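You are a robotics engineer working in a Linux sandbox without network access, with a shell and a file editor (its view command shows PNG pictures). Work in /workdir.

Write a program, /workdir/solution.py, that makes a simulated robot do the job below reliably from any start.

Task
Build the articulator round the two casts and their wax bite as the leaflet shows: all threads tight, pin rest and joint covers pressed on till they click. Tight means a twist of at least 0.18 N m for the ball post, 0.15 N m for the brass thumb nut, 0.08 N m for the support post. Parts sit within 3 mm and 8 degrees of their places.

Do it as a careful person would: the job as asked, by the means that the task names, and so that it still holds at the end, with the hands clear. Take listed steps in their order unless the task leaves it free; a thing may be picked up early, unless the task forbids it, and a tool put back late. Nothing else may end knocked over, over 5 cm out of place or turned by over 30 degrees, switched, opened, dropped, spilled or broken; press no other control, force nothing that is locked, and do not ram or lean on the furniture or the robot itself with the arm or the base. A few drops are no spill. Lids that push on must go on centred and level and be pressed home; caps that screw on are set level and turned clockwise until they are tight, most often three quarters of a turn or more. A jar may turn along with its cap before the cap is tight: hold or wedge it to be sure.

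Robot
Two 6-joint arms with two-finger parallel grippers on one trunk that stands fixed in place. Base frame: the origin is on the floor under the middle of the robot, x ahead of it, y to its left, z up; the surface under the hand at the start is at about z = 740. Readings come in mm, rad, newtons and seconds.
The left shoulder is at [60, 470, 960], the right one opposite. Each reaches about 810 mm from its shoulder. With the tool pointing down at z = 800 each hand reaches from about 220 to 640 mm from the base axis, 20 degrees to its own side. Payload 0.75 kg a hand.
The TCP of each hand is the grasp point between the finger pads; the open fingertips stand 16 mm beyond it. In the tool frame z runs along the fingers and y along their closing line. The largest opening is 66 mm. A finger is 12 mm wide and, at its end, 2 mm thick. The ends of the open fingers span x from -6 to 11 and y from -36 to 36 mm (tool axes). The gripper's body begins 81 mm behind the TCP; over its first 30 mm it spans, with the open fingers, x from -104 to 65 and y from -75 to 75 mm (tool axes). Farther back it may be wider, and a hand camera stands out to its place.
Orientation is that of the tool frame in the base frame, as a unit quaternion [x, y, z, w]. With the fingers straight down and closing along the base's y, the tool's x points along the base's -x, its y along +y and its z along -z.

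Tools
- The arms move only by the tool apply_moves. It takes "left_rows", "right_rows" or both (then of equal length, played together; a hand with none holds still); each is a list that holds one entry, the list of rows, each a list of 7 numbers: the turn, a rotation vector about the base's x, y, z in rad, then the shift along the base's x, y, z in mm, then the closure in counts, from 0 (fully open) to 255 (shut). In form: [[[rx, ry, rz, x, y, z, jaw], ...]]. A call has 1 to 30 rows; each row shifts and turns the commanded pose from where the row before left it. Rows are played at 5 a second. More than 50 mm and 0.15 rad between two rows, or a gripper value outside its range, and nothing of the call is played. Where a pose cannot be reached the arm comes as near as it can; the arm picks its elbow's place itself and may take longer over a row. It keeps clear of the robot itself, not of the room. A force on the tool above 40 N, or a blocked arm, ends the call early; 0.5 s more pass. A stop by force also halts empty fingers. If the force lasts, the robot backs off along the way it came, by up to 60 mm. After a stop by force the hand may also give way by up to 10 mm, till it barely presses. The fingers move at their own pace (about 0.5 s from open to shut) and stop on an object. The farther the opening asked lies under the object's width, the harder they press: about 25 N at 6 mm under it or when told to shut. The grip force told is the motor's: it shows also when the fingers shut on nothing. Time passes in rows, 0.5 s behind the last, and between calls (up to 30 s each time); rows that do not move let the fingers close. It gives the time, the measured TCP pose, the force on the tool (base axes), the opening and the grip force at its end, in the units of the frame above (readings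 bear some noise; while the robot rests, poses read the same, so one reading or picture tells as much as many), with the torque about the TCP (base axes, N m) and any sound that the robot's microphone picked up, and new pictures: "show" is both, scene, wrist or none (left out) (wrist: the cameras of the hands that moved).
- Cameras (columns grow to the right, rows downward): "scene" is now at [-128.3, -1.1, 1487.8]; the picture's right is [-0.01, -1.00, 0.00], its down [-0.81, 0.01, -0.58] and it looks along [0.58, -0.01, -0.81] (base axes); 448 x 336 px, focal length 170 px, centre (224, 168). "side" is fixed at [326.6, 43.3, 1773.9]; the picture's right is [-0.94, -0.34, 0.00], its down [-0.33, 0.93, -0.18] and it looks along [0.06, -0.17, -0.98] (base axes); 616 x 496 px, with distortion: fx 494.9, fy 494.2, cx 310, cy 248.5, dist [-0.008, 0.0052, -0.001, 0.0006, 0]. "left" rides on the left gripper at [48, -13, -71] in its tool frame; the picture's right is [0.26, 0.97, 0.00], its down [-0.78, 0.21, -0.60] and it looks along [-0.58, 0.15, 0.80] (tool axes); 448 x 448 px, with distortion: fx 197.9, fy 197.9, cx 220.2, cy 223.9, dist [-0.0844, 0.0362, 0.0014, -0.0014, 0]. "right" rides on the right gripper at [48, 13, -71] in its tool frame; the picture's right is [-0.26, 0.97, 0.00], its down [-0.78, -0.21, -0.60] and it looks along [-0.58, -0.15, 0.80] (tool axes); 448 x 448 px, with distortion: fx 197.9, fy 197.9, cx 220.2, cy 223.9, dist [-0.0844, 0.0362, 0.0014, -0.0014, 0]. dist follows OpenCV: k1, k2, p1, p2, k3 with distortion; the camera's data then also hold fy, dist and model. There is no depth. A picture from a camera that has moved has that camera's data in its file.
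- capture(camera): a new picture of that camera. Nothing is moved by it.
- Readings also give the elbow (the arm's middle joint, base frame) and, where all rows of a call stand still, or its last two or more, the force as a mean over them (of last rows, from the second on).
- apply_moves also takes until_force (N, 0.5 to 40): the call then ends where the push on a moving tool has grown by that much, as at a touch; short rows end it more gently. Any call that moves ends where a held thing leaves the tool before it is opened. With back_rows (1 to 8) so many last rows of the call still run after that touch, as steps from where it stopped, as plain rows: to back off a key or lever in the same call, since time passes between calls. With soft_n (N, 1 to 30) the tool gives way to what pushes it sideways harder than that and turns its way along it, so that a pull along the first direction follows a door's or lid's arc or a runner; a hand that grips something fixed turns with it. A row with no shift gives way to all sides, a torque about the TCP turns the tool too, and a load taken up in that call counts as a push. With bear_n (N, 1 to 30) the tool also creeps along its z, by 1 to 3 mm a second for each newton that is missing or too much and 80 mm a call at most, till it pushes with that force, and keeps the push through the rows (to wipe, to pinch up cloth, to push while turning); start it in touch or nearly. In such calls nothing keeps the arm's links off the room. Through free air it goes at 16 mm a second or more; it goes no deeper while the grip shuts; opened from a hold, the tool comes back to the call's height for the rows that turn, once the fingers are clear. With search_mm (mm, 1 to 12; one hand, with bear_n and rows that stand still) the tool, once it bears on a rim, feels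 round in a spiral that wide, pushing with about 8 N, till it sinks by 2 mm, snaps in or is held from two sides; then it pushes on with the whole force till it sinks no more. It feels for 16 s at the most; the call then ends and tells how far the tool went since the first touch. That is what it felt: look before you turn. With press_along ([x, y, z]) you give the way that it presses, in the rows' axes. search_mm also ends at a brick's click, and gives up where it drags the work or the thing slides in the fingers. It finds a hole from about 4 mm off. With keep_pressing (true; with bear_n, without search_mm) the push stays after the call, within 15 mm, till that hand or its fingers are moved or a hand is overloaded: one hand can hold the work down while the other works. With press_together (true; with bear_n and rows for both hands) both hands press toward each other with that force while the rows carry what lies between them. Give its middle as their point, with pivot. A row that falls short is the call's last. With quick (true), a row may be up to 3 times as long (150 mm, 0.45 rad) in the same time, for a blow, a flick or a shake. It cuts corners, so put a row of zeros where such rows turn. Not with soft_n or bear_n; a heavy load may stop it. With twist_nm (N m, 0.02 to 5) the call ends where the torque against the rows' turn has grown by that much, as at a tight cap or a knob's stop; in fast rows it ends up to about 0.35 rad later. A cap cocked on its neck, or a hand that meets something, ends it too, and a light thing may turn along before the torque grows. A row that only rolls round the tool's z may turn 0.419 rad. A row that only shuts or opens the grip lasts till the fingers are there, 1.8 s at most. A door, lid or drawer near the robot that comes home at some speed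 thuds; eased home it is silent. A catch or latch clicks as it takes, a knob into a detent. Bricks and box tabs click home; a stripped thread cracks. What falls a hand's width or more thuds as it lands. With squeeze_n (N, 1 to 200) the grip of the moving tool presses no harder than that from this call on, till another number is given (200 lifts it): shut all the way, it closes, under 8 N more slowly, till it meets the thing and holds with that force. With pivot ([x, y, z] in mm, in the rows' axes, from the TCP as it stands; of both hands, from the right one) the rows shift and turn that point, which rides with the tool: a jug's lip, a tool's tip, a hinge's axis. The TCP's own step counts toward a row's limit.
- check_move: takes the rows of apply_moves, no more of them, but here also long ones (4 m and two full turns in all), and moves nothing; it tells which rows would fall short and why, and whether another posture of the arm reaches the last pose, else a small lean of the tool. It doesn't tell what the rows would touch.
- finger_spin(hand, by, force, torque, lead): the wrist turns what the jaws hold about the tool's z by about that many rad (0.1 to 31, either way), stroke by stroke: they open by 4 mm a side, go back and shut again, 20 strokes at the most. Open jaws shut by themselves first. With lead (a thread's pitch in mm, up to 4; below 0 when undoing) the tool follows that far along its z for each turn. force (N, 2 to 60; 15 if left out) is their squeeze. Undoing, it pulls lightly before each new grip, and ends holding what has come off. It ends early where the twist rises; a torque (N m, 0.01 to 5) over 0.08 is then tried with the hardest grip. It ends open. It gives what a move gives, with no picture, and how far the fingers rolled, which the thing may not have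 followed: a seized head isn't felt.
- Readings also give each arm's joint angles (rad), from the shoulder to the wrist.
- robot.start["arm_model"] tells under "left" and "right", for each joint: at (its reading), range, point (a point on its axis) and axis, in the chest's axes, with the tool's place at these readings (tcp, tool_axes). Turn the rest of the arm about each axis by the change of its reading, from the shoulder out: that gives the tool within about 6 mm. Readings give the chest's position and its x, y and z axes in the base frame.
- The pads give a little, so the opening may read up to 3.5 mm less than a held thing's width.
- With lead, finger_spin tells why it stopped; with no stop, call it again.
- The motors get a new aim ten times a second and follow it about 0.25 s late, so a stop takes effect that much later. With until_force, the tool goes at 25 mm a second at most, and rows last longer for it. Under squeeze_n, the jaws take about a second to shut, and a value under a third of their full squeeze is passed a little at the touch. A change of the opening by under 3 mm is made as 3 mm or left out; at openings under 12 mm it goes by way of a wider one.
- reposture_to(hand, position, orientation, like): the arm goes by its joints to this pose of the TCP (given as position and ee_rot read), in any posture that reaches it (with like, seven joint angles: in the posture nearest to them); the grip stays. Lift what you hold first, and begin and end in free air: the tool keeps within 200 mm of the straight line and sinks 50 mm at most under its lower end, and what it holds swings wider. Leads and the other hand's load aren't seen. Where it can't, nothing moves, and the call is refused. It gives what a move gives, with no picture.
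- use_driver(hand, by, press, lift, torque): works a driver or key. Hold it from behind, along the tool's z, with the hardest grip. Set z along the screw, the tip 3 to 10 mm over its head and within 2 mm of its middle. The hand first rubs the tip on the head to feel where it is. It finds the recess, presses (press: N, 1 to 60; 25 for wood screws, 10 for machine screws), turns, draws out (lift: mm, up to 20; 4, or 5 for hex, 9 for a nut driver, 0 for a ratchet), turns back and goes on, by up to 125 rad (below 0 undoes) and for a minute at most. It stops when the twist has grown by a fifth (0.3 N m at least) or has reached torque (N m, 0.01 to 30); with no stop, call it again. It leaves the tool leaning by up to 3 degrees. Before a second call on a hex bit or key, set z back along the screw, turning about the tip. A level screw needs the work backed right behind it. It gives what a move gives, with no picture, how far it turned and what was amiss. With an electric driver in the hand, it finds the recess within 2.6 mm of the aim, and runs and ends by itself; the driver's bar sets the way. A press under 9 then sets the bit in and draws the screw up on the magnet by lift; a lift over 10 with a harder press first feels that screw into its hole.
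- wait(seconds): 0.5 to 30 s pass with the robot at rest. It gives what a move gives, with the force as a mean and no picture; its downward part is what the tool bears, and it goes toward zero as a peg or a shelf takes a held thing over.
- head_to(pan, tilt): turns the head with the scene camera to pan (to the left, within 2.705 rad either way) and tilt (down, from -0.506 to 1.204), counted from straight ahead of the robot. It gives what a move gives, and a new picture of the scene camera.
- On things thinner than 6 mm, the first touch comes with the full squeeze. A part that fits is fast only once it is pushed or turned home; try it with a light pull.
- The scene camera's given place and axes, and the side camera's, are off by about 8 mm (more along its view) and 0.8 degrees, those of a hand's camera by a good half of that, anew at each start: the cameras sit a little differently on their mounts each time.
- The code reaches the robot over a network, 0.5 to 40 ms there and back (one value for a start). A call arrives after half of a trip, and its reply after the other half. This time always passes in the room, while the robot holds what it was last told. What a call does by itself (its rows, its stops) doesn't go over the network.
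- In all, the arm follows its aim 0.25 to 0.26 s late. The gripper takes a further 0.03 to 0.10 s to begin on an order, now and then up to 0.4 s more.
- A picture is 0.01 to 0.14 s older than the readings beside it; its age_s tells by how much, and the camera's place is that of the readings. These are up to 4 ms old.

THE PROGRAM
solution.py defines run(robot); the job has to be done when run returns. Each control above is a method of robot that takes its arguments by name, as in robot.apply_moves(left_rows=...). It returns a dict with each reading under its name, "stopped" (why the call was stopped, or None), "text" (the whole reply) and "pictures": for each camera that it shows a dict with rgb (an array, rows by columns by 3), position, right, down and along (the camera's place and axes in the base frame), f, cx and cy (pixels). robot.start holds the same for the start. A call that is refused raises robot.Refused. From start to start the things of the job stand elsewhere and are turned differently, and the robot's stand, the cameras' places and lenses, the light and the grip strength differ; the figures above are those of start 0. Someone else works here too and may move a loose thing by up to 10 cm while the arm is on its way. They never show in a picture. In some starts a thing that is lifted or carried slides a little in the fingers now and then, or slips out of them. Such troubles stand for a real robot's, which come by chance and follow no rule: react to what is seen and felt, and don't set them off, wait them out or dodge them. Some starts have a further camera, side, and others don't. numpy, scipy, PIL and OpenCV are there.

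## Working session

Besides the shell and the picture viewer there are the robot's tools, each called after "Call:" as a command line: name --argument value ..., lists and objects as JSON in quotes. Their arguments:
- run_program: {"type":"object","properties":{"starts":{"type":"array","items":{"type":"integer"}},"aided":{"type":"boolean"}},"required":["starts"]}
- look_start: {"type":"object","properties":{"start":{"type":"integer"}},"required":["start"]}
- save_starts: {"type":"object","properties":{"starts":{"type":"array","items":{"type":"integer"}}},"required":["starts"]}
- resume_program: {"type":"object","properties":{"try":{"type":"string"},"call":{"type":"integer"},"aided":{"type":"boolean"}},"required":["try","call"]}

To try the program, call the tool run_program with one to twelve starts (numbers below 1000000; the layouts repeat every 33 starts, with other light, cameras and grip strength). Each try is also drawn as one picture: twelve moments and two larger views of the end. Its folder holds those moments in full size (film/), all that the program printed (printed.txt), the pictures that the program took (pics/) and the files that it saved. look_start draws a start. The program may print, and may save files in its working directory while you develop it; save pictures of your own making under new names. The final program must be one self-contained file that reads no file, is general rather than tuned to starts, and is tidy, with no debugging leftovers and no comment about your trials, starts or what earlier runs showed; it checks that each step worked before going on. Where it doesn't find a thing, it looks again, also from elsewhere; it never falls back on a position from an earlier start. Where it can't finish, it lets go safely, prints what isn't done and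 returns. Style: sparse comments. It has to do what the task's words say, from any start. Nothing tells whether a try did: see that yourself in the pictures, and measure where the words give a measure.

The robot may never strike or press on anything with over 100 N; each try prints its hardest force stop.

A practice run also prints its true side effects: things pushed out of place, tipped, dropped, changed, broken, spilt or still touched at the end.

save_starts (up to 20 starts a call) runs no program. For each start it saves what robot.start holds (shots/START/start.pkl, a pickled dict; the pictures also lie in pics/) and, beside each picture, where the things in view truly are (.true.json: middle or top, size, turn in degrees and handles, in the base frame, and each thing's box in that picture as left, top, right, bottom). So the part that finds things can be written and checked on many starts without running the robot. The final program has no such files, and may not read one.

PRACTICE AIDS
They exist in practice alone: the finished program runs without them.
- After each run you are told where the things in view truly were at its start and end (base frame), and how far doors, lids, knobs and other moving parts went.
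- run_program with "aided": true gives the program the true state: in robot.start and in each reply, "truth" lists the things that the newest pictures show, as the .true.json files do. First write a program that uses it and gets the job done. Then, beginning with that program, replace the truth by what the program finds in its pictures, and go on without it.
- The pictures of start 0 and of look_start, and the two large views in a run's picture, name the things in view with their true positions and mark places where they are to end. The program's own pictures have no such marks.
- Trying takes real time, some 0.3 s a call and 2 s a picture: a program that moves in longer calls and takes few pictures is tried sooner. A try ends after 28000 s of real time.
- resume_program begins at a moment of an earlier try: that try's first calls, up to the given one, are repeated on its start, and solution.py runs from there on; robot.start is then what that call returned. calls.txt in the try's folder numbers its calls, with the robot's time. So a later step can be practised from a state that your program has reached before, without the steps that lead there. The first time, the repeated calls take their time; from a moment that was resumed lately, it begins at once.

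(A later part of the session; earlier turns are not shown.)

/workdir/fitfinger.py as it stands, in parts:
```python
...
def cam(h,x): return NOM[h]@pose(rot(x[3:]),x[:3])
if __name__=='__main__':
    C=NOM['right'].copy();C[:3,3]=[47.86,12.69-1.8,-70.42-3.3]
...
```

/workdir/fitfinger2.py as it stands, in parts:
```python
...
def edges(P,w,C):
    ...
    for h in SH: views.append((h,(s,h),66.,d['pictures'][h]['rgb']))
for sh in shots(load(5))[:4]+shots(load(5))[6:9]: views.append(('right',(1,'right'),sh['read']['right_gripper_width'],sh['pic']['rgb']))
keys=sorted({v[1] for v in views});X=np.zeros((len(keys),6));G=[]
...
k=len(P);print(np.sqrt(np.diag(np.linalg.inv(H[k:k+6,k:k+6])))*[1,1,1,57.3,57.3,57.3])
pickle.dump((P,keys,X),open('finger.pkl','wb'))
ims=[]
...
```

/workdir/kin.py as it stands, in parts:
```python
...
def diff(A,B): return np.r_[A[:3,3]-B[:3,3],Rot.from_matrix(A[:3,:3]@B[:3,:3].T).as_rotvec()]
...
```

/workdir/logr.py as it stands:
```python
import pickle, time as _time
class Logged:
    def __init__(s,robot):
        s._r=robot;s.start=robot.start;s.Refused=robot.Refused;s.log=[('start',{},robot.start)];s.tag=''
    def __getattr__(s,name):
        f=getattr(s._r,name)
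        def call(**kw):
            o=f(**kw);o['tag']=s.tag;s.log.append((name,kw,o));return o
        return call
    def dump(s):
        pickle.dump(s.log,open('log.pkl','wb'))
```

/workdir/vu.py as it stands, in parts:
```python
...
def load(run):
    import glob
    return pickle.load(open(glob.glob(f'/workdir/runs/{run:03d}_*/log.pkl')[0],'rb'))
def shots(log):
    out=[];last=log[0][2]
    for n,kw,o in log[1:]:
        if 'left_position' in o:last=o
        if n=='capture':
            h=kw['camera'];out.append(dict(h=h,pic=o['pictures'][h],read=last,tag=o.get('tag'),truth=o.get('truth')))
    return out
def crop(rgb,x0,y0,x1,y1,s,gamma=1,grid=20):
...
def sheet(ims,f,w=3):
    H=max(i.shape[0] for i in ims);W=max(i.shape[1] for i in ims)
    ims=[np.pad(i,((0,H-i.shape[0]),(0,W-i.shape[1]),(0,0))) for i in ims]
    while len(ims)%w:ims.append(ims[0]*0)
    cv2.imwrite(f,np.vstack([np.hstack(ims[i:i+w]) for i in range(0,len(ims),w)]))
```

View /workdir/v/a.png

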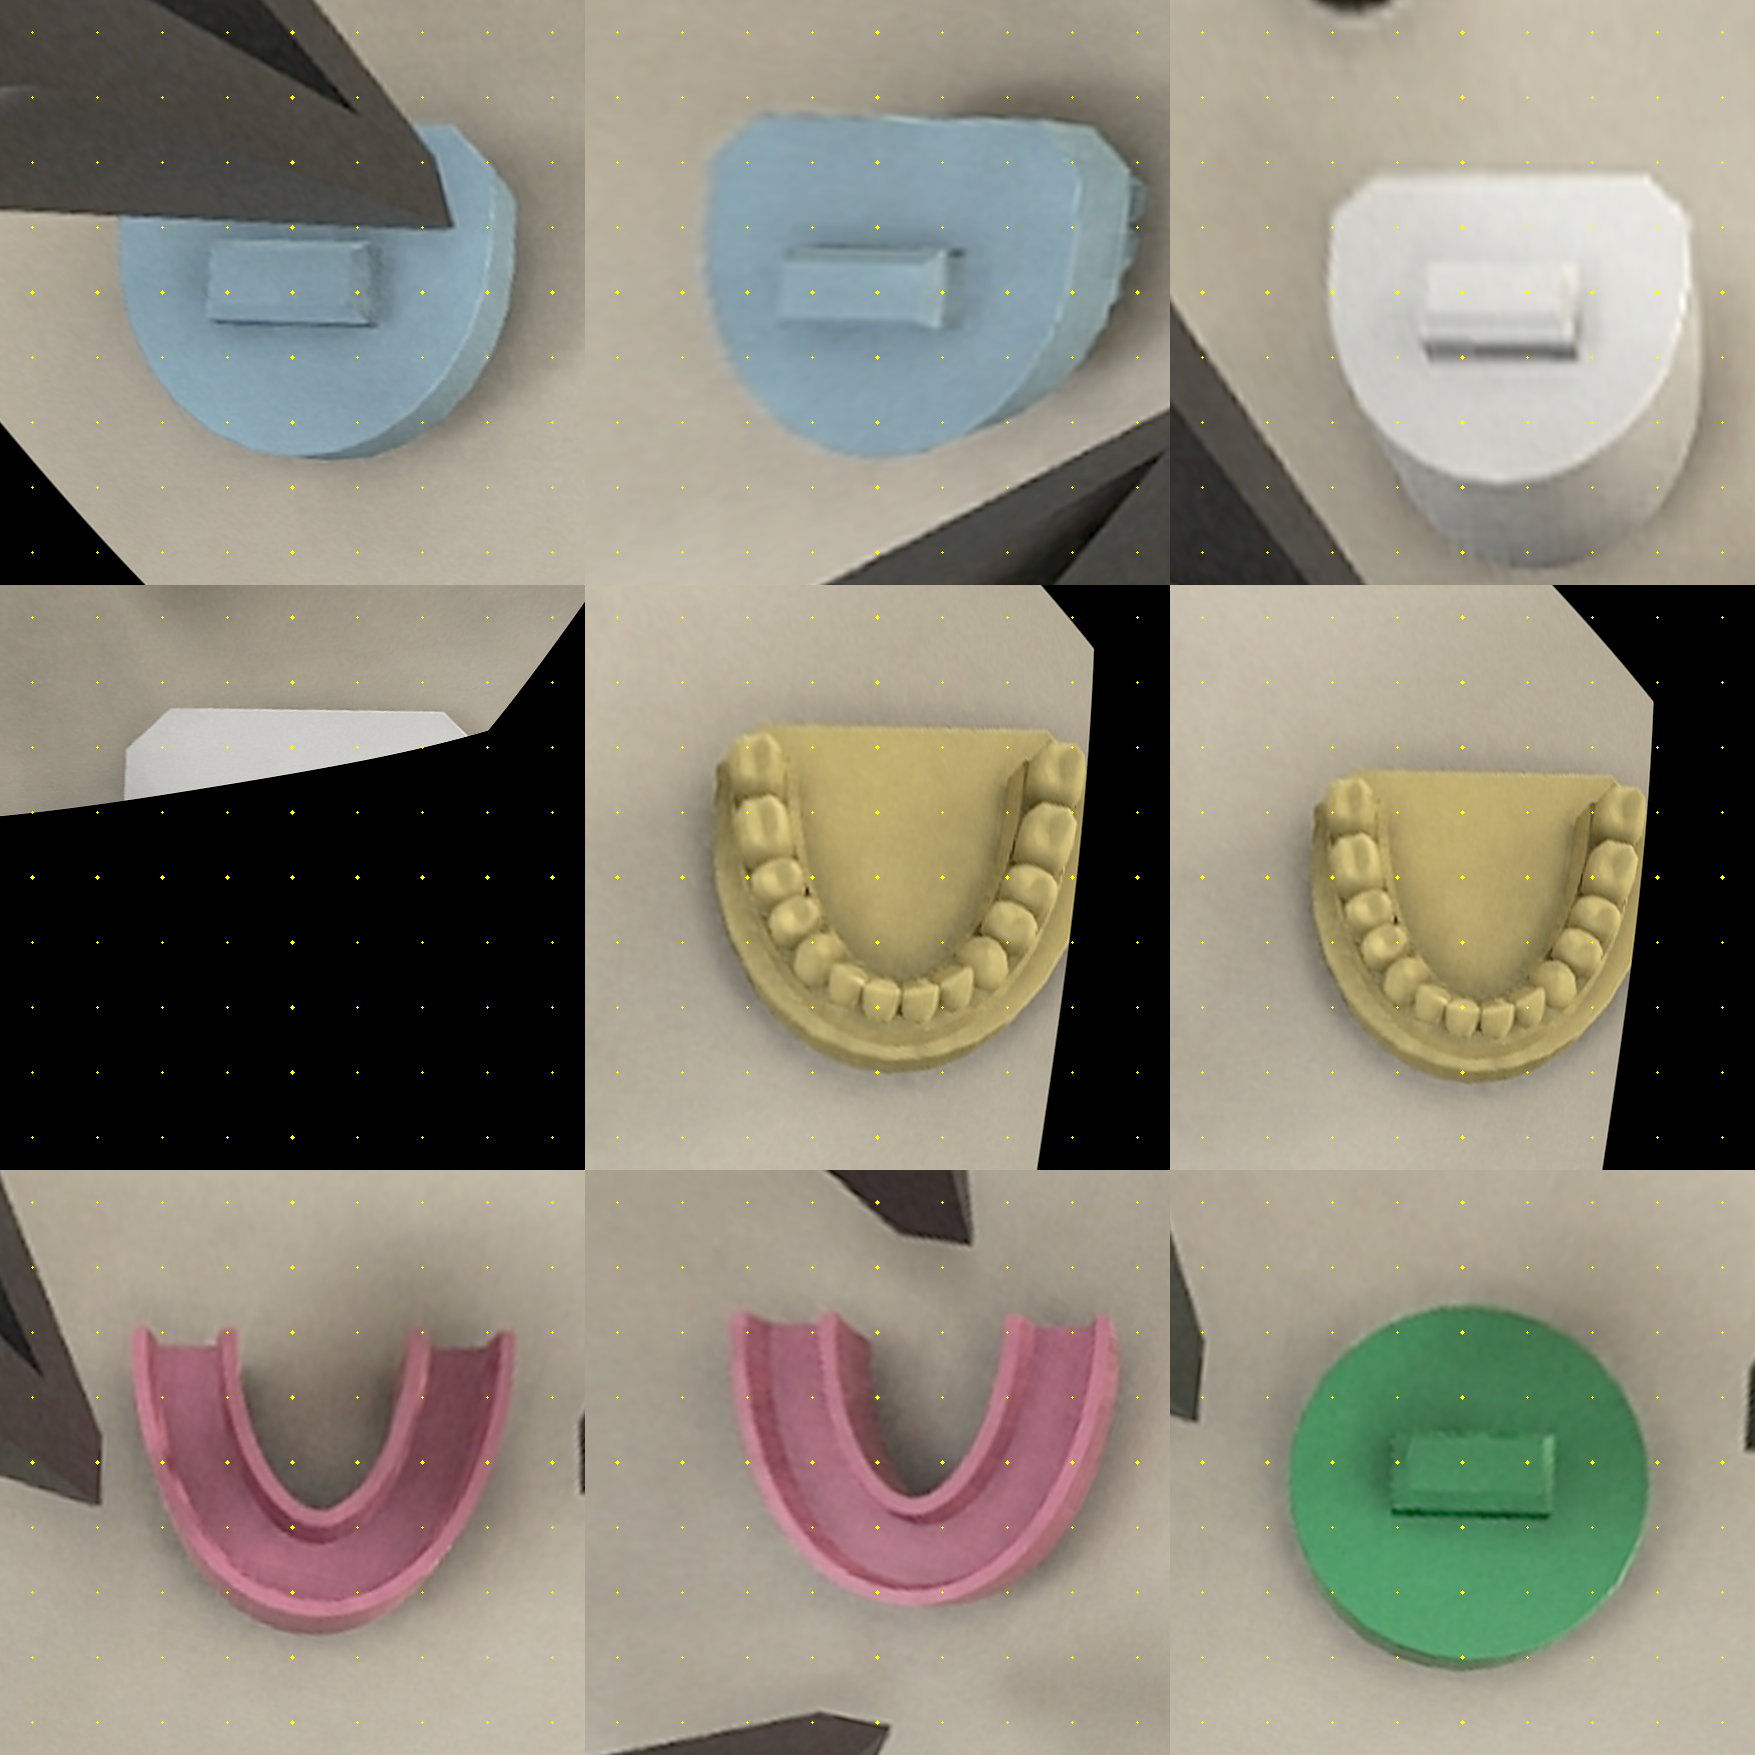

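```bash
cd /workdir; mkdir -p src; cat > src/a_geometry.py <<'E'
"""Builds the dental articulator with two soft arms, guided by edge models fitted to the wrist pictures.

Lengths are in mm, angles in rad, poses are 4 x 4 matrices. A part's frame has its origin under
its middle, z up and y toward the articulator's back.
"""
import cv2
import numpy as np
from scipy.ndimage import map_coordinates
from scipy.spatial.transform import Rotation

DEG = np.pi / 180
X, Y, Z = np.eye(3)


def rot(vector):
    return cv2.Rodrigues(np.asarray(vector, float))[0]


def rotvec(R):
    return Rotation.from_matrix(R).as_rotvec()


def pose(R=None, p=None):
    T = np.eye(4)
    if R is not None:
        T[:3, :3] = R
    if p is not None:
        T[:3, 3] = p
    return T


def shift(x=0.0, y=0.0, z=0.0):
    return pose(p=(x, y, z))


def turn(axis, angle):
    return pose(rot(axis * angle))


def inv(T):
    return pose(T[:3, :3].T, -T[:3, :3].T @ T[:3, 3])


def carry(T, points):
    return np.asarray(points, float) @ T[:3, :3].T + T[:3, 3]


def between(A, B):
    """Shift and turn, in the outer axes, that take pose A to pose B."""
    return np.r_[B[:3, 3] - A[:3, 3], rotvec(B[:3, :3] @ A[:3, :3].T)]


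def moved(T, step):
    return pose(rot(step[3:]) @ T[:3, :3], T[:3, 3] + step[:3])


def yaw_of(T):
    return np.arctan2(T[1, 0] - T[0, 1], T[0, 0] + T[1, 1])


def tilt_of(T):
    return np.arccos(np.clip(abs(T[2, 2]), 0, 1))


def wrap(angle, period=2 * np.pi):
    return (angle + period / 2) % period - period / 2


def unit(v):
    return v / (np.linalg.norm(v, axis=-1, keepdims=True) + 1e-12)


def skew(v):
    return np.array([[0, -v[2], v[1]], [v[2], 0, -v[0]], [-v[1], v[0], 0]])


# ---------------------------------------------------------------- arm kinematics

SHOULDER = {'left': np.array([60., 470, 960]), 'right': np.array([60., -470, 960])}
UPPER_LINK, FOREARM, HAND = np.array([59.55, 0, 300]), 300.0, 199.8
JOINT_MIN = np.array([-3.0, -1.75, 0.33, -3.0, 0.15, -3.0])
JOINT_MAX = np.array([3.0, 1.19, 3.0, 3.0, 2.15, 3.0])


def chain(side, q):
    """Tool pose at joint angles q, and its Jacobian."""
    R, p, points, axes = np.eye(3), SHOULDER[side], [], []
    links = (0 * X, UPPER_LINK, FOREARM * X, 0 * X, 0 * X, HAND * X)
    for axis, angle, link in zip((Z, Y, Y, X, Y, X), q - [0, 0, np.pi / 2, 0, 0, 0], links):
        points.append(p)
        axes.append(R @ axis)
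        R = R @ rot(axis * angle)
        p = p + R @ link
    axes = np.array(axes)
    return pose(R @ rot(Y * np.pi / 2), p), np.vstack([np.cross(axes, p - np.array(points)).T, axes.T])


def joints_for(side, T):
    """Elbow-up joint angles for tool pose T, or None where the arm is too short."""
    w = T[:3, 3] - T[:3, 2] * HAND - SHOULDER[side]
    upper, crank = np.linalg.norm(UPPER_LINK), np.arctan2(UPPER_LINK[0], UPPER_LINK[2])
    cos = (w @ w - upper ** 2 - FOREARM ** 2) / (2 * upper * FOREARM)
    if abs(cos) > 1:
        return None
    bend, pan = np.arccos(cos), np.arctan2(w[1], w[0])
    lift = np.arctan2(np.hypot(*w[:2]), w[2]) - np.arctan2(FOREARM * np.sin(bend), upper + FOREARM * cos)
    M = (rot(Z * pan) @ rot(Y * (lift + bend - np.pi / 2))).T @ T[:3, :3] @ rot(-Y * np.pi / 2)
    return np.array([pan, lift - crank, bend + crank, np.arctan2(M[1, 0], -M[2, 0]),
                     np.arccos(np.clip(M[0, 0], -1, 1)), np.arctan2(M[0, 1], M[0, 2])])
E
cat > src/b_solids.py <<'E'


# ---------------------------------------------------------------- part models

class Solid:
    """Convex solid between two level outlines with matching, counter-clockwise corners."""

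    def __init__(self, colour, low, z0, z1, high=None, edges='tsb'):
        low = np.asarray(low, float)
        high = low if high is None else np.asarray(high, float)
        n = len(low)
        a, b = np.c_[low, np.full(n, z0)], np.c_[high, np.full(n, z1)]
        a2, b2 = np.roll(a, -1, 0), np.roll(b, -1, 0)
        side = unit(np.cross(a2 - a + b2 - b, b - a + b2 - a2))
        before, up = np.roll(side, 1, 0), np.tile(Z, (n, 1))
        self.colour = colour
        self.corners = np.vstack([a, b])
        self.normals = np.vstack([side, Z, -Z])
        self.offsets = (self.corners @ self.normals.T).max(0)
        self.centre = (self.corners.min(0) + self.corners.max(0)) / 2
        self.radius = np.linalg.norm(self.corners - self.centre, axis=1).max()
        groups = {'t': (b, b2, side, up), 's': (a, b, side, before), 'b': (a, a2, side, -up)}
        self.edges = np.concatenate([np.zeros((0, 4, 3))] + [np.stack(groups[k], 1) for k in edges])


class Shape:
    def __init__(self, *pieces):
        self.solids = [s for piece in pieces for s in (piece if isinstance(piece, list) else [piece])]
        self.edges = np.concatenate([s.edges for s in self.solids])
        self.corners = np.vstack([s.corners for s in self.solids])
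        self.low, self.high = self.corners.min(0), self.corners.max(0)
        self.height = self.high[2]


def circle(r, x=0.0, y=0.0, n=None):
    n = n or (20 if r < 7 else 32 if r < 18 else 48)
    a = np.arange(n) * 2 * np.pi / n
    return np.c_[np.cos(a), np.sin(a)] * r * (1 + 3.3 / n ** 2) + (x, y)


def rectangle(w, d, x=0.0, y=0.0):
    return np.array([(1, -1), (1, 1), (-1, 1), (-1, -1)]) * (w / 2, d / 2) + (x, y)


def mirrored(half):
    half = np.asarray(half, float)
    return np.vstack([half, (half * (-1, 1))[half[:, 0] > 1e-6][::-1]])


def turned(colour, profile, x=0.0, y=0.0, edges='tsb'):
    """Solids of revolution for a profile of (radius, z) points."""
    n = len(circle(max(r for r, _ in profile)))
    return [Solid(colour, circle(r0, x, y, n), z0, z1, circle(r1, x, y, n), edges)
            for (r0, z0), (r1, z1) in zip(profile, profile[1:]) if z1 > z0]


def hole(r, z, x=0.0, y=0.0):
    return Solid('hole', circle(r, x, y), z - 0.1, z + 0.05, edges='t')


def key(colour, z, w=25.0, d=12.5, rise=3.0, top=5.0, bevel=2.0):
    return [Solid(colour, rectangle(w, d), z, z + rise),
            Solid(colour, rectangle(w, d), z + rise, z + top, rectangle(w - 2 * bevel, d - 2 * bevel))]


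def arch(colour, inner, outer, z0, z1, back=19.5, edges='tsb', a=23.0, b=38.0, end=1.5):
    """A band along the dental arch, between two offsets from its middle line."""
    t = np.linspace(-end, end, 19)
    middle = np.c_[a * np.sin(t), back + b * np.cos(end) - b * np.cos(t)]
    out = unit(np.c_[b * np.sin(t), -a * np.cos(t)])
    near, far = middle + inner * out, middle + outer * out
    return [Solid(colour, [near[i], far[i], far[i + 1], near[i + 1]], z0, z1, edges=edges) for i in range(18)]
E
cat > shapes_dev.py <<'E'
VALS={};DELTA={}
def P(name,v):
    VALS[name]=v;return v+DELTA.get(name,0)
def make_shapes(only=None):
    S={}
    kp=lambda:dict(w=P('kw',25.),d=P('kd',12.5),rise=P('krise',3.),top=5.,bevel=P('kbev',2.))
    def dee():
        t=np.linspace(0,np.pi/2,15);y0=P('dy0',6.);fr=P('dfront',-26.);e=P('dexp',1.)
        return mirrored([*np.c_[P('da',29.)*np.sin(t)**e,y0+(fr-y0)*np.abs(np.cos(t))**e],(P('dx1',28.),P('dy1',19.)),(P('dx2',21.),fr+52)])
    ap=lambda:dict(a=P('aa',23.),b=P('ab',38.),end=P('aend',1.5))
    def base():
        h=P('bh',12.);ry=P('rody',65.);rx=P('rodx',56.);by=P('bback',80.);bf=P('bfront',50.);ny=by-165;sw=P('bsw',35.)
        a=np.linspace(0,1.4,6);nr=P('bnr',13.);nx=P('bnx',11.)
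        nose=np.c_[nx+nr*np.sin(a),ny+nr-nr*np.cos(a)];sy=P('study',-62.);r=P('rodr',4.);sr=P('studr',5.)
        return Shape(Solid('blue',rectangle(P('bw',144.),by-bf,0,(by+bf)/2),0,h),Solid('blue',mirrored([*nose,(sw,P('bky',-13.)),(sw,bf+5)]),0,h),
          key('steel',h,**kp()),turned('steel',[(sr,h),(sr,P('studz',19.)),(P('studr2',3.5),P('studz2',21.))],0,sy),
          *[turned('steel',[(r,h),(r,P('rodz',105.)),(P('rodr2',2.),108)],s*rx,ry) for s in (-1,1)])
    def bar():
        return Shape(Solid('blue',rectangle(140,P('cw',24.)),0,12),*[hole(P('chr',5.),12,s*P('rodx',56.)) for s in (-1,1)])
    def arm():
        h=P('uh',12.);ry=P('ury',65.);by=P('uback',77.);bf=P('ufront',53.);ny=by-155;py=P('upy',-62.);rh=P('uringz',16.);bh=P('ubossz',22.)
        return Shape(Solid('blue',rectangle(140,by-bf,0,(by+bf)/2),0,h),Solid('blue',rectangle(P('usw',30.),bf+5-ny,0,(bf+5+ny)/2),0,h),
          Solid('gap',rectangle(P('usq',14.),P('usq2',14.)),h-.1,h+.05,edges='t'),turned('blue',[(P('ubr',11.),h),(P('ubr',11.),bh)],0,py),hole(P('ubhr',6.),bh,0,py),
          turned('steel',[(P('ustr',3.),h),(P('ustr',3.),P('ustz',22.))],0,P('usty',65.)),
          *[turned('steel',[(P('urr',9.),h),(P('urr',9.),rh)],s*P('rodx',56.),ry)+[hole(P('urhr',6.5),rh,s*P('rodx',56.),ry)] for s in (-1,1)])
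    def ball():
        t=np.linspace(-.9,1.45,7);r=P('ballr',6.)
        return Shape(turned('brass',[(P('bpr',12.7),0),(P('bpr',12.7),P('bpz',12.)),(P('bpr2',9.5),P('bpz',12.)),(P('bpr2',9.5),P('bpz2',23.))]),turned('steel',list(zip(r*np.cos(t),P('ballz',30.)+r*np.sin(t)))))
    def red():
        h=P('rh',10.);b=P('rb',12.);b2=P('rb2',12.);z=P('rbz',16.);z2=P('rbz2',19.);r=P('rsr',4.)
        return Shape(turned('red',[(28,0),(28,h)]),Solid('steel',rectangle(b,b2),h,z),Solid('steel',rectangle(b,b2),z,z2,rectangle(8,8)),turned('steel',[(r,z2),(r,30.5),(2.5,32)]))
    def wax():
        w=P('ww',7.5);k=dict(back=P('wback',19.5),**ap());wi=P('wwi',7.5)
        return Shape(arch('pink',-wi,-wi+2,0,11,**k),arch('pink',w-2,w,0,11,**k),arch('pink',-wi+1,w-1,4,7,edges='',**k))
    def support():
        r=P('sr',8.);r2=P('sr2',5.);z=P('sz3',32.);c=P('scr',6.)
        return Shape(turned('steel',[(r,0),(r,P('sz1',19.)),(r2,P('sz2',22.)),(r2,z)]),turned('black',[(c,z),(c,P('sz4',36.))]))
    mk=dict(base=base,bar=bar,arm=arm,ball=ball,red=red,wax=wax,support=support,
      green=lambda:Shape(turned('green',[(28,0),(28,10)]),key('green',10,**kp())),
      plaster=lambda:Shape(Solid('white',dee(),0,17),key('white',17,**kp())),
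      lower=lambda:Shape(Solid('yellow',dee(),0,P('lh',11.)),arch('yellow',-4,4.5,11,23.5,back=P('tback',22.),edges='',**ap())),
      upper=lambda:Shape(Solid('sky',dee(),P('uz',13.),24),key('sky',24,**kp()),arch('sky',-4,4.5,0,13,back=P('tback',22.),edges='',**ap())),
      rest=lambda:Shape(turned('orange',[(17,0),(17,16)])),
      nut=lambda:Shape(turned('brass',[(P('nr',14.),0),(P('nr',14.),P('nh',12.))]),hole(P('nhr',4.),P('nh',12.))),
      cover=lambda:Shape(turned('black',[(P('cr',12.),0),(P('cr',12.),P('ch',14.))])),
      pillar=lambda:Shape(turned('steel',[(10,0),(10,70)]),hole(P('phr',5.),70)),
      pin=lambda:Shape(turned('steel',[(2,0),(P('gr',4.),4),(P('gr',4.),P('gz',109.))]),turned('red',[(8,P('gz',109.)),(8,131)])),
      holder=lambda:Shape(Solid('grey',rectangle(P('hw',32.),P('hl',140.),0,P('hy',0.)),0,6),Solid('grey',rectangle(P('hw',32.),P('hbd',32.),0,P('hby',52.)),6,P('hbz',40.))))
    return {k:f() for k,f in mk.items() if only is None or k==only}
E
cat > src/d_picture.py <<'E'


# ---------------------------------------------------------------- pictures and their edges

def log_colour(rgb):
    """Log brightness, red over green and blue over green."""
    L = np.log(np.maximum(rgb, 0) + 8.0)
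    return np.stack([np.log(np.maximum(rgb, 0).mean(-1) + 8.0), L[..., 0] - L[..., 1], L[..., 2] - L[..., 1]], -1)


class Picture:
    def __init__(self, data):
        self.rgb = np.asarray(data['rgb'], np.float32)
        self.focal = np.array([data['f'], data.get('fy', data['f'])], float)
        self.centre = np.array([data['cx'], data['cy']], float)
        self.dist = np.array(data.get('dist', np.zeros(5)), float)
        self.size = np.array(self.rgb.shape[1::-1])
        self.told = pose(np.array([data['right'], data['down'], data['along']]).T, data['position'])

    def project(self, points):
        depth = np.maximum(points[..., 2], 1e-3)
        x, y = np.clip(points[..., 0] / depth, -2.5, 2.5), np.clip(points[..., 1] / depth, -2.5, 2.5)
        k1, k2, p1, p2, k3 = self.dist
        r = x * x + y * y
        k = 1 + r * (k1 + r * (k2 + r * k3))
        bent = np.stack([x * k + 2 * p1 * x * y + p2 * (r + 2 * x * x),
                         y * k + p1 * (r + 2 * y * y) + 2 * p2 * x * y], -1)
        return np.where(points[..., 2:] > 5, bent * self.focal + self.centre, -1e3)

    def rays(self, pixels):
        flat = ((np.asarray(pixels, float) - self.centre) / self.focal).reshape(-1, 1, 2)
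        if not len(flat):
            return np.zeros((0, 3))
        xy = cv2.undistortPointsIter(flat, np.eye(3), self.dist, None, None, (3, 15, 1e-8))[:, 0]
        return np.c_[xy, np.ones(len(xy))]

    def inside(self, pixels, margin=4):
        return ((pixels > margin) & (pixels < self.size - 1 - margin)).all(-1)

    def sample(self, pixels, image=None):
        image = self.rgb if image is None else image
        at = [pixels[..., 1], pixels[..., 0]]
        if image.ndim == 2:
            return map_coordinates(image, at, order=1, mode='nearest')
        return np.stack([map_coordinates(image[..., c], at, order=1, mode='nearest') for c in range(3)], -1)

    def profiles(self, pixels, normals, steps):
        """Colours along each normal, averaged a little along the edge."""
        line = pixels[:, None] + normals[:, None] * steps[None, :, None]
        along = normals[:, None, ::-1] * (1, -1)
        return sum(self.sample(line + k * along) for k in (-1, 0, 1)) / 3


def cast(scene, rays):
    """For rays from the camera through (shape, pose in the camera) pairs: depth, colour, normal, owner."""
    n = len(rays)
    depth, colour = np.full(n, np.inf), np.full(n, COLOUR_INDEX['table'])
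    normal, owner = np.zeros((n, 3)), np.full(n, -1)
    length = np.linalg.norm(rays, axis=1)
    for number, (shape, T) in enumerate(scene):
        eye, local = inv(T)[:3, 3], rays @ T[:3, :3]

        def passing(chosen, centre, radius):
            to = centre - eye
            ahead = np.maximum(local[chosen] @ to / length[chosen], 0)
            return chosen[to @ to - ahead ** 2 < radius ** 2]

        near = passing(np.arange(n), (shape.low + shape.high) / 2, np.linalg.norm(shape.high - shape.low) / 2)
        for solid in shape.solids if len(near) else ():
            i = passing(near, solid.centre, solid.radius)
            if not len(i):
                continue
            slope = local[i] @ solid.normals.T
            slope[slope == 0] = 1e-12
            t = (solid.offsets - solid.normals @ eye) / slope
            entries = np.where(slope < 0, t, -np.inf)
            enter, leave = entries.max(1), np.where(slope > 0, t, np.inf).min(1)
            hit = (enter < leave) & (enter > 0) & (enter < depth[i])
            i = i[hit]
            depth[i], colour[i], owner[i] = enter[hit], COLOUR_INDEX[solid.colour], number
            normal[i] = solid.normals[entries[hit].argmax(1)] @ T[:3, :3].T
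    return depth, colour, normal, owner


def edge_points(picture, shape, T, spacing=3.0):
    """Points along the outlines and creases of a shape: edge number and the share along that edge."""
    a, b, n1, n2 = shape.edges.transpose(1, 0, 2)
    eye = inv(T)[:3, 3] - a
    front1, front2 = (n1 * eye).sum(1) > 0, (n2 * eye).sum(1) > 0
    drawn = np.flatnonzero((front1 != front2) | (front1 & ((n1 * n2).sum(1) < 0.8)))
    ends = [carry(T, p[drawn]) for p in (a, b)]
    ends = [p[:, :2] / np.maximum(p[:, 2:], 15) * picture.focal for p in ends]
    lengths = np.minimum(np.linalg.norm(ends[1] - ends[0], axis=1), 500)
    total = np.cumsum(lengths)
    if not len(total):
        return drawn, total
    at = np.arange(spacing / 2, total[-1], spacing)
    k = np.searchsorted(total, at)
    return drawn[k], 1 - (total[k] - at) / lengths[k]


class Edges:
    """The visible edge points of the chosen members of a scene, with the colours on both sides."""

    def __init__(self, picture, scene, chosen):
        parts = []
        for number in chosen:
            shape, T = scene[number]
            edge, share = edge_points(picture, shape, T)
            a, b, n1, n2 = shape.edges[edge].transpose(1, 0, 2)
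            local = a + (b - a) * share[:, None]
            parts.append((np.full(len(edge), number), edge, share, local, carry(T, local),
                          unit(b - a) @ T[:3, :3].T, (n1 + n2) @ T[:3, :3].T))
        self.picture = picture
        self.owner, self.edge, self.share, self.local, self.point, self.tangent, outward = map(
            np.concatenate, zip(*parts))
        self.pixel = picture.project(self.point)
        along = unit(picture.project(self.point + 0.01 * self.tangent) - self.pixel)
        self.normal = along[:, ::-1] * (1, -1)
        outward = picture.project(self.point + 0.01 * outward) - self.pixel
        self.normal *= np.where((outward * self.normal).sum(1) < 0, -1, 1)[:, None]
        self.keep(picture.inside(self.pixel))
        self.keep(cast(scene, self.point / self.point[:, 2:])[0] > self.point[:, 2] - 0.4)
        probes = self.pixel[None] + np.array([-2.2, -0.4, 0.4, 2.2])[:, None, None] * self.normal
        depth, colour, normal, _ = (v.reshape(4, len(self.owner), *v.shape[1:])
                                    for v in cast(scene, picture.rays(probes)))
        self.inner, self.outer = colour[1], colour[2]
        clean = (colour[0] == colour[1]) & (colour[2] == colour[3]) & (colour != COLOUR_INDEX['hand']).all(0)
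        bend = (normal[:-1] * normal[1:]).sum(-1)
        step = np.abs(np.minimum(depth[1], 1e4) - np.minimum(depth[2], 1e4)) > 5
        crease = ((bend[1] < 0.8) | step) & (bend[0] > 0.8) & (bend[2] > 0.8)
        self.keep(clean & ((self.inner != self.outer) | crease))

    def keep(self, chosen):
        for name, value in vars(self).items():
            if isinstance(value, np.ndarray):
                setattr(self, name, value[chosen])

    def responses(self, reach):
        """How well a step at each half pixel along the normal matches the colours expected there."""
        steps = np.arange(-reach - 4, reach + 4.01, 0.5)
        profile = self.picture.profiles(self.pixel, self.normal, steps)
        L = log_colour(profile)
        change = (L[:, 3:-13] + L[:, 5:-11] - L[:, 11:-5] - L[:, 13:-3]) / 2
        expected = COLOURS[self.inner] - COLOURS[self.outer]
        weights = expected / (COLOUR_SPREADS[self.inner] ** 2 + COLOUR_SPREADS[self.outer] ** 2)
        contrast = (weights * expected).sum(1)
        self.known = contrast > 4
        match = (change * weights[:, None]).sum(-1) / np.maximum(contrast, 1e-6)[:, None]
        shade = np.abs(L[:, 6:-10, 0] - L[:, 10:-6, 0]) / 0.2
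        return profile, steps, np.where(self.known[:, None], match, shade)

    def measure(self, reach):
        """Finds each edge within its reach in pixels: sets `found` and `seen`, the plane through it."""
        reach = np.broadcast_to(reach, self.owner.shape)
        profile, steps, response = self.responses(int(np.ceil(reach.max(initial=1))) + 1)
        offsets = steps[8:-8]
        peak = np.zeros(response.shape, bool)
        peak[:, 1:-1] = (response[:, 1:-1] >= response[:, :-2]) & (response[:, 1:-1] > response[:, 2:])
        away = np.abs(offsets) / (reach[:, None] + 0.5)
        score = np.where(peak & (away <= 1) & (response > 0.3), np.minimum(response, 1) * (1 - 0.6 * away ** 2), 0)
        best, rows = score.argmax(1), np.arange(len(score))
        self.found = score[rows, best] > 0
        self.strength = np.minimum(response[rows, best], 1)
        self.offset = refine_steps(profile, steps, best + 8, self.known)
        self.seen = self.picture.rays(self.pixel + self.normal * self.offset[:, None])
        plane = np.cross(self.seen, self.tangent)
        plane /= np.linalg.norm(plane[:, :2], axis=1, keepdims=True) + 1e-9
        self.plane = plane * np.sign((plane[:, :2] * self.normal).sum(1))[:, None] * self.picture.focal[0]


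def refine_steps(profile, steps, index, by_hue):
    """Sub-pixel place of a colour step, blind to shading on either side where the hues differ."""
    rows = np.arange(len(profile))
    inner, outer = profile[rows, index - 4], profile[rows, index + 4]
    shading = 0.15 * by_hue[:, None, None]
    spread = 9 * np.eye(3) + shading ** 2 * (inner[:, :, None] * inner[:, None] + outer[:, :, None] * outer[:, None])
    weights = np.linalg.solve(spread, (outer - inner)[:, :, None])
    rise = np.maximum(np.diff((profile @ weights)[..., 0], axis=1), 0)
    middles, place = (steps[1:] + steps[:-1]) / 2, steps[index]
    for _ in range(4):
        w = rise * np.exp(-0.5 * ((middles - place[:, None]) / 1.3) ** 2) + 1e-12
        place = (w * middles).sum(1) / w.sum(1)
    return np.clip(place, steps[index] - 1.5, steps[index] + 1.5)
E
cat > src/c_parts.py <<'E'


# Log colour relative to the bench top, and its spread.
PALETTE = {
    'table': ((0, 0, 0), (0.25, 0.03, 0.04)),
    'blue': ((-0.9, -0.85, 0.6), (0.35, 0.15, 0.1)),
    'sky': ((0, -0.27, 0.26), (0.25, 0.05, 0.05)),
    'green': ((-0.65, -1.0, -0.45), (0.3, 0.15, 0.1)),
    'red': ((-0.75, 1.3, 0.15), (0.3, 0.2, 0.1)),
    'orange': ((-0.3, 0.6, -0.6), (0.3, 0.1, 0.15)),
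    'pink': ((-0.35, 0.7, 0.38), (0.3, 0.15, 0.08)),
    'yellow': ((-0.25, 0.08, -0.55), (0.3, 0.04, 0.12)),
    'brass': ((-0.7, 0.28, -1.1), (0.45, 0.08, 0.25)),
    'white': ((0.2, -0.05, 0.13), (0.25, 0.02, 0.02)),
    'black': ((-1.3, -0.04, 0.12), (0.3, 0.06, 0.08)),
    'hole': ((-1.5, -0.1, 0.1), (0.45, 0.3, 0.4)),
    'gap': ((-0.8, -0.4, 0.3), (0.6, 0.5, 0.4)),
    'steel': ((-0.1, -0.04, 0.08), (0.45, 0.1, 0.12)),
    'grey': ((-0.4, -0.13, 0.2), (0.3, 0.03, 0.04)),
    'hand': ((-1.4, -0.04, 0.12), (0.4, 0.06, 0.08)),
}
COLOUR_INDEX = {name: i for i, name in enumerate(PALETTE)}
COLOURS, COLOUR_SPREADS = np.array(list(PALETTE.values())).transpose(1, 0, 2)


def finger(sign):
    """One finger with a small margin, in the tool frame of shut jaws."""
    def section(x0, x1, y0, y1):
        return rectangle(x1 - x0, y1 - y0, (x0 + x1) / 2, sign * (y0 + y1) / 2)

    return Shape(Solid('hand', section(-21, 20, 4.3, 25), -36, 16.7, section(-1.8, 9.3, -0.5, 3), ''),
                 Solid('hand', section(-26.5, 28, 5.5, 36), -48, -36, section(-21, 22, 4.3, 36), ''),
                 Solid('hand', section(-28, 28, 5.5, 37), -81, -48, section(-26.5, 28, 5.5, 36), ''))


FINGERS = {sign: finger(sign) for sign in (-1, 1)}
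PALM = Shape(Solid('hand', rectangle(62, 150, -4), -111, -81, edges=''),
             Solid('hand', rectangle(74, 46, -67), -130, -81, edges=''),
             Solid('hand', rectangle(60, 76), -230, -111, edges=''))
E
cat > dev.py <<'E'
import glob,pickle
from vu import load,shots,crop,sheet
for _f in sorted(glob.glob('/workdir/src/[a-d]_*.py')): exec(compile(open(_f).read(),_f,'exec'))
np.set_printoptions(precision=2,suppress=True,linewidth=200)
def read_T(o,h): return pose(Rotation.from_quat(o[h+'_ee_rot']).as_matrix(),o[h+'_position'])
def overlay(pic,E,s=2,box=(0,0,448,448),g=.8):
    a=crop(pic.rgb.astype(np.uint8),*box,s,g,0)
    for i in range(len(E.owner)):
        p=(E.pixel[i]-box[:2]+.5)*s;ok=E.found[i] and abs(E.offset[i])<1
        col=((0,255,0) if E.known[i] else (255,255,0)) if ok else ((0,0,255) if E.found[i] else (255,0,255))
        cv2.circle(a,tuple((p*16).astype(int)),16 if s>=2 else 8,col,-1,cv2.LINE_AA,4)
    return a[::-1,::-1].copy()
E
cat > t1.py <<'E'
from dev import *
exec(open('shapes_dev.py').read())
import fitfinger as ff, time
_,keys,XC=pickle.load(open('finger.pkl','rb'))
SH=make_shapes()
KIND={'articulator base':'base','pillar':'pillar','cross bar':'bar','green mounting plate':'green','plaster block':'plaster','lower cast':'lower','wax bite':'wax','upper cast':'upper','red mounting plate':'red','upper arm':'arm','guide pin':'pin','ball post':'ball','pin rest':'rest'}
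def truth_bodies(truth):
    B=[]
    for t in truth:
        k=KIND[t['name']];s=SH[k];R=rot(Z*t['yaw']*DEG);c=(s.low+s.high)/2
        p=np.array(t['centre'])-R@c;p[2]=t['foot_top_z'][0];B.append([k,pose(R,p)])
    return B
def hand_scene(Xc,w):
    I=inv(Xc);return [(FINGERS[s],I@shift(y=s*w/2)) for s in (-1,1)]+[(PALM,I)]
def fitcam(pic,C,B,Xc,w,sched=(14,10,7,4,3,2,1.5)):
    C0=C.copy()
    for R in sched:
        scene=[(SH[k],inv(C)@T) for k,T in B]+hand_scene(Xc,w)
        E=Edges(pic,scene,range(len(B)));E.measure(R)
        E2=E.found&(E.known|(R<2.5));Pw=carry(C,E.point[E2]);pl=E.plane[E2]
        for it in range(4):
            Pc=carry(inv(C),Pw);r=(pl*Pc).sum(1)/Pc[:,2];g=(pl-r[:,None]*Z)/Pc[:,2:]@C[:3,:3].T
            J=-np.c_[g,np.cross(Pw-C[:3,3],g)];sc=max(R/3,.5);wt=1/(1+(r/sc)**2)**2/sc**2
            pr=1/np.array([10,10,10,.06,.06,.06])**2
            C=moved(C,-np.linalg.solve(J.T@(J*wt[:,None])+np.diag(pr),J.T@(wt*r)+pr*between(C0,C)))
    return C,E
if __name__=='__main__':
    log=load(5);S=shots(log);B=truth_bodies(log[0][2]['truth']);ims=[];out=[]
    for i,sh in enumerate(S):
        h=sh['h'];pic=Picture(sh['pic']);Xc=ff.cam(h,XC[keys.index((1,h))]);T=read_T(sh['read'],h);t=time.time()
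        C,E=fitcam(pic,T@Xc,B,Xc,sh['read'][h+'_gripper_width'])
        e=between(T,C@inv(Xc));k=E.known;out.append(C)
        print(i,h,T[:3,3].round(),e[:3].round(1),(e[3:]/DEG).round(1),k.sum(),(E.found&(abs(E.offset)<1))[k].mean().round(2),round(time.time()-t,2))
        ims.append(overlay(pic,E))
    pickle.dump(out,open('cams5.pkl','wb'))
    sheet([ims[i] for i in (10,19,32,42)],'v/a.png',2)
E
python3 t1.py
```

```text
0 right [ 428. -202.  939.] [-0.1  5.1 -1.7] [ 0.5 -2.4  1.1] 663 0.79 0.25
1 right [ 428. -202.  939.] [-0.1  4.8 -1.6] [ 0.6 -2.6  1.1] 633 0.76 0.24
2 right [ 428. -202.  939.] [-0.   5.  -1.5] [ 0.5 -2.5  1.1] 633 0.75 0.23
3 right [ 428. -202.  939.] [ 0.1  5.  -1.5] [ 0.5 -2.5  1.1] 632 0.75 0.24
4 right [ 427. -202.  939.] [ 0.2  5.1 -1.4] [ 0.5 -2.5  1.1] 692 0.73 0.24
5 right [ 427. -202.  939.] [ 0.5  4.9 -1.3] [ 0.5 -2.4  1.1] 667 0.77 0.24
6 right [ 373. -421.  791.] [-0.8  1.6 -0.6] [-0.1 -3.2  1.6] 273 0.77 0.13
7 right [ 371. -424.  788.] [0.2 1.2 0.9] [-0.3 -2.1  1.5] 549 0.71 0.26
8 right [ 370. -423.  788.] [0.5 1.5 1.2] [-0.8 -1.8  1.5] 164 0.91 0.13
9 right [ 463. -363.  794.] [-0.3  2.3 -0.2] [-0.  -3.   1.6] 354 0.81 0.2
10 right [ 464. -362.  794.] [-0.9  2.4 -0.3] [-0.2 -2.8  1.5] 588 0.61 0.25
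11 right [ 465. -362.  795.] [0.1 2.3 0.5] [ 0.  -2.4  1.6] 334 0.75 0.19
12 right [ 592. -438.  802.] [-0.9  1.3  0.5] [-0.8 -3.   1.3] 262 0.77 0.15
13 right [ 596. -438.  802.] [-0.5  0.9  0.2] [-0.9 -2.9  1.1] 414 0.62 0.17
14 right [ 596. -438.  802.] [-1.4  0.1  0.7] [-0.9 -3.6  1.3] 248 0.8 0.14
15 right [ 331. -282.  777.] [ 0.4  4.4 -0.4] [ 0.5 -2.5  1.3] 316 0.69 0.19
16 right [ 329. -281.  779.] [-0.7  4.5 -0.5] [ 0.9 -2.2  1.7] 419 0.58 0.23
17 right [ 328. -281.  780.] [-0.5  4.7 -0. ] [ 0.8 -2.5  1.3] 219 0.58 0.17
18 right [ 348. -141.  806.] [-2.3  5.1 -1.2] [ 1.2 -1.9  1.5] 408 0.64 0.21
19 right [ 347. -138.  804.] [-2.   5.8 -1.7] [ 1.6 -1.6  1.6] 421 0.64 0.2
20 right [ 348. -136.  804.] [-3.4  4.8 -1.8] [ 1.2 -2.7  1.6] 449 0.61 0.23
21 right [ 342. -528.  785.] [-0.1 -0.3  0.2] [-1.1 -2.6  1.7] 151 0.9 0.1
22 right [ 343. -531.  785.] [-0.7 -1.2  0.9] [-1.1 -2.3  1.4] 466 0.7 0.23
23 right [ 344. -531.  786.] [3.7 1.3 1.1] [ 0.2 -1.  -0.1] 23 1.0 0.08
24 right [ 672. -493.  777.] [-5.2 -1.3  6.4] [-1.7 -2.1 -1.9] 177 0.64 0.11
25 right [ 680. -491.  763.] [-3.9 -2.2  6.7] [-1.9 -2.9 -0.3] 111 0.66 0.09
26 right [ 632. -334.  773.] [-1.1  3.7  4.5] [-1.  -3.9  1. ] 182 0.82 0.1
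27 right [ 448. -205.  894.] [ 0.   4.  -2.1] [ 0.5 -2.5  1.2] 486 0.69 0.19
28 right [ 447. -136.  893.] [-1.   5.8 -2.6] [ 0.5 -2.6  1. ] 680 0.7 0.25
29 right [ 450. -131.  817.] [-1.4  5.9 -2.3] [ 0.3 -2.5  1.3] 422 0.61 0.19
30 right [ 484. -131.  792.] [-4.3  4.8  0.3] [ 0.4 -1.7  1.3] 432 0.62 0.17
31 right [ 482. -134.  850.] [-1.   6.1 -3.2] [ 0.3 -2.5  1.1] 473 0.7 0.18
32 right [ 526. -142.  872.] [-2.   4.7 -2.5] [ 0.9 -2.9  0.8] 523 0.64 0.2
33 right [ 479. -134.  856.] [-1.8  5.4 -2.6] [ 0.2 -3.   1.4] 637 0.66 0.25
34 right [ 527. -130.  873.] [1.5 5.9 5.9] [ 0.2 -0.2  1.8] 393 0.68 0.15
35 right [ 402. -133.  830.] [-3.7  8.5  0.3] [ 1.2 -1.4  2.4] 464 0.64 0.2
36 left [398.  65. 905.] [ 6.6  4.4 20.1] [ 4.8  0.6 -4.9] 420 0.32 0.14
37 left [351.  82. 796.] [ 1.8  1.  12.8] [ 4.9  0.5 -5.4] 336 0.46 0.16
38 left [348.  84. 796.] [ 7.1  7.6 -3.3] [ 0.5  1.5 -5.7] 624 0.31 0.24
39 left [445.  62. 815.] [ 0.2  3.1 10.6] [ 4.8 -0.2 -5. ] 332 0.52 0.19
40 left [525.  60. 813.] [8.2 2.  6.7] [ 4.9  4.  -5.4] 368 0.55 0.15
41 left [566.  57. 809.] [ 2.  -5.1 -1.8] [ 6.5 -0.4 -3.6] 380 0.49 0.18
42 left [500. 102. 886.] [ 0.9 -1.3 -0. ] [ 5.6 -2.1 -4.2] 376 0.43 0.16
43 left [449. 185. 890.] [3.5 3.  1.8] [ 4.9 -0.5 -4.8] 155 0.5 0.14
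44 left [470. 189. 852.] [0.5 4.  7.9] [ 1.6  2.2 -0.7] 204 0.14 0.21
45 left [516. 188. 911.] [-2.  -1.8 12.3] [ 2.4  2.9 -0.4] 260 0.18 0.16
46 left [446. 260. 856.] [-2.9 -0.2 -3.7] [ 2.  -0.3  0.2] 289 0.09 0.17
```

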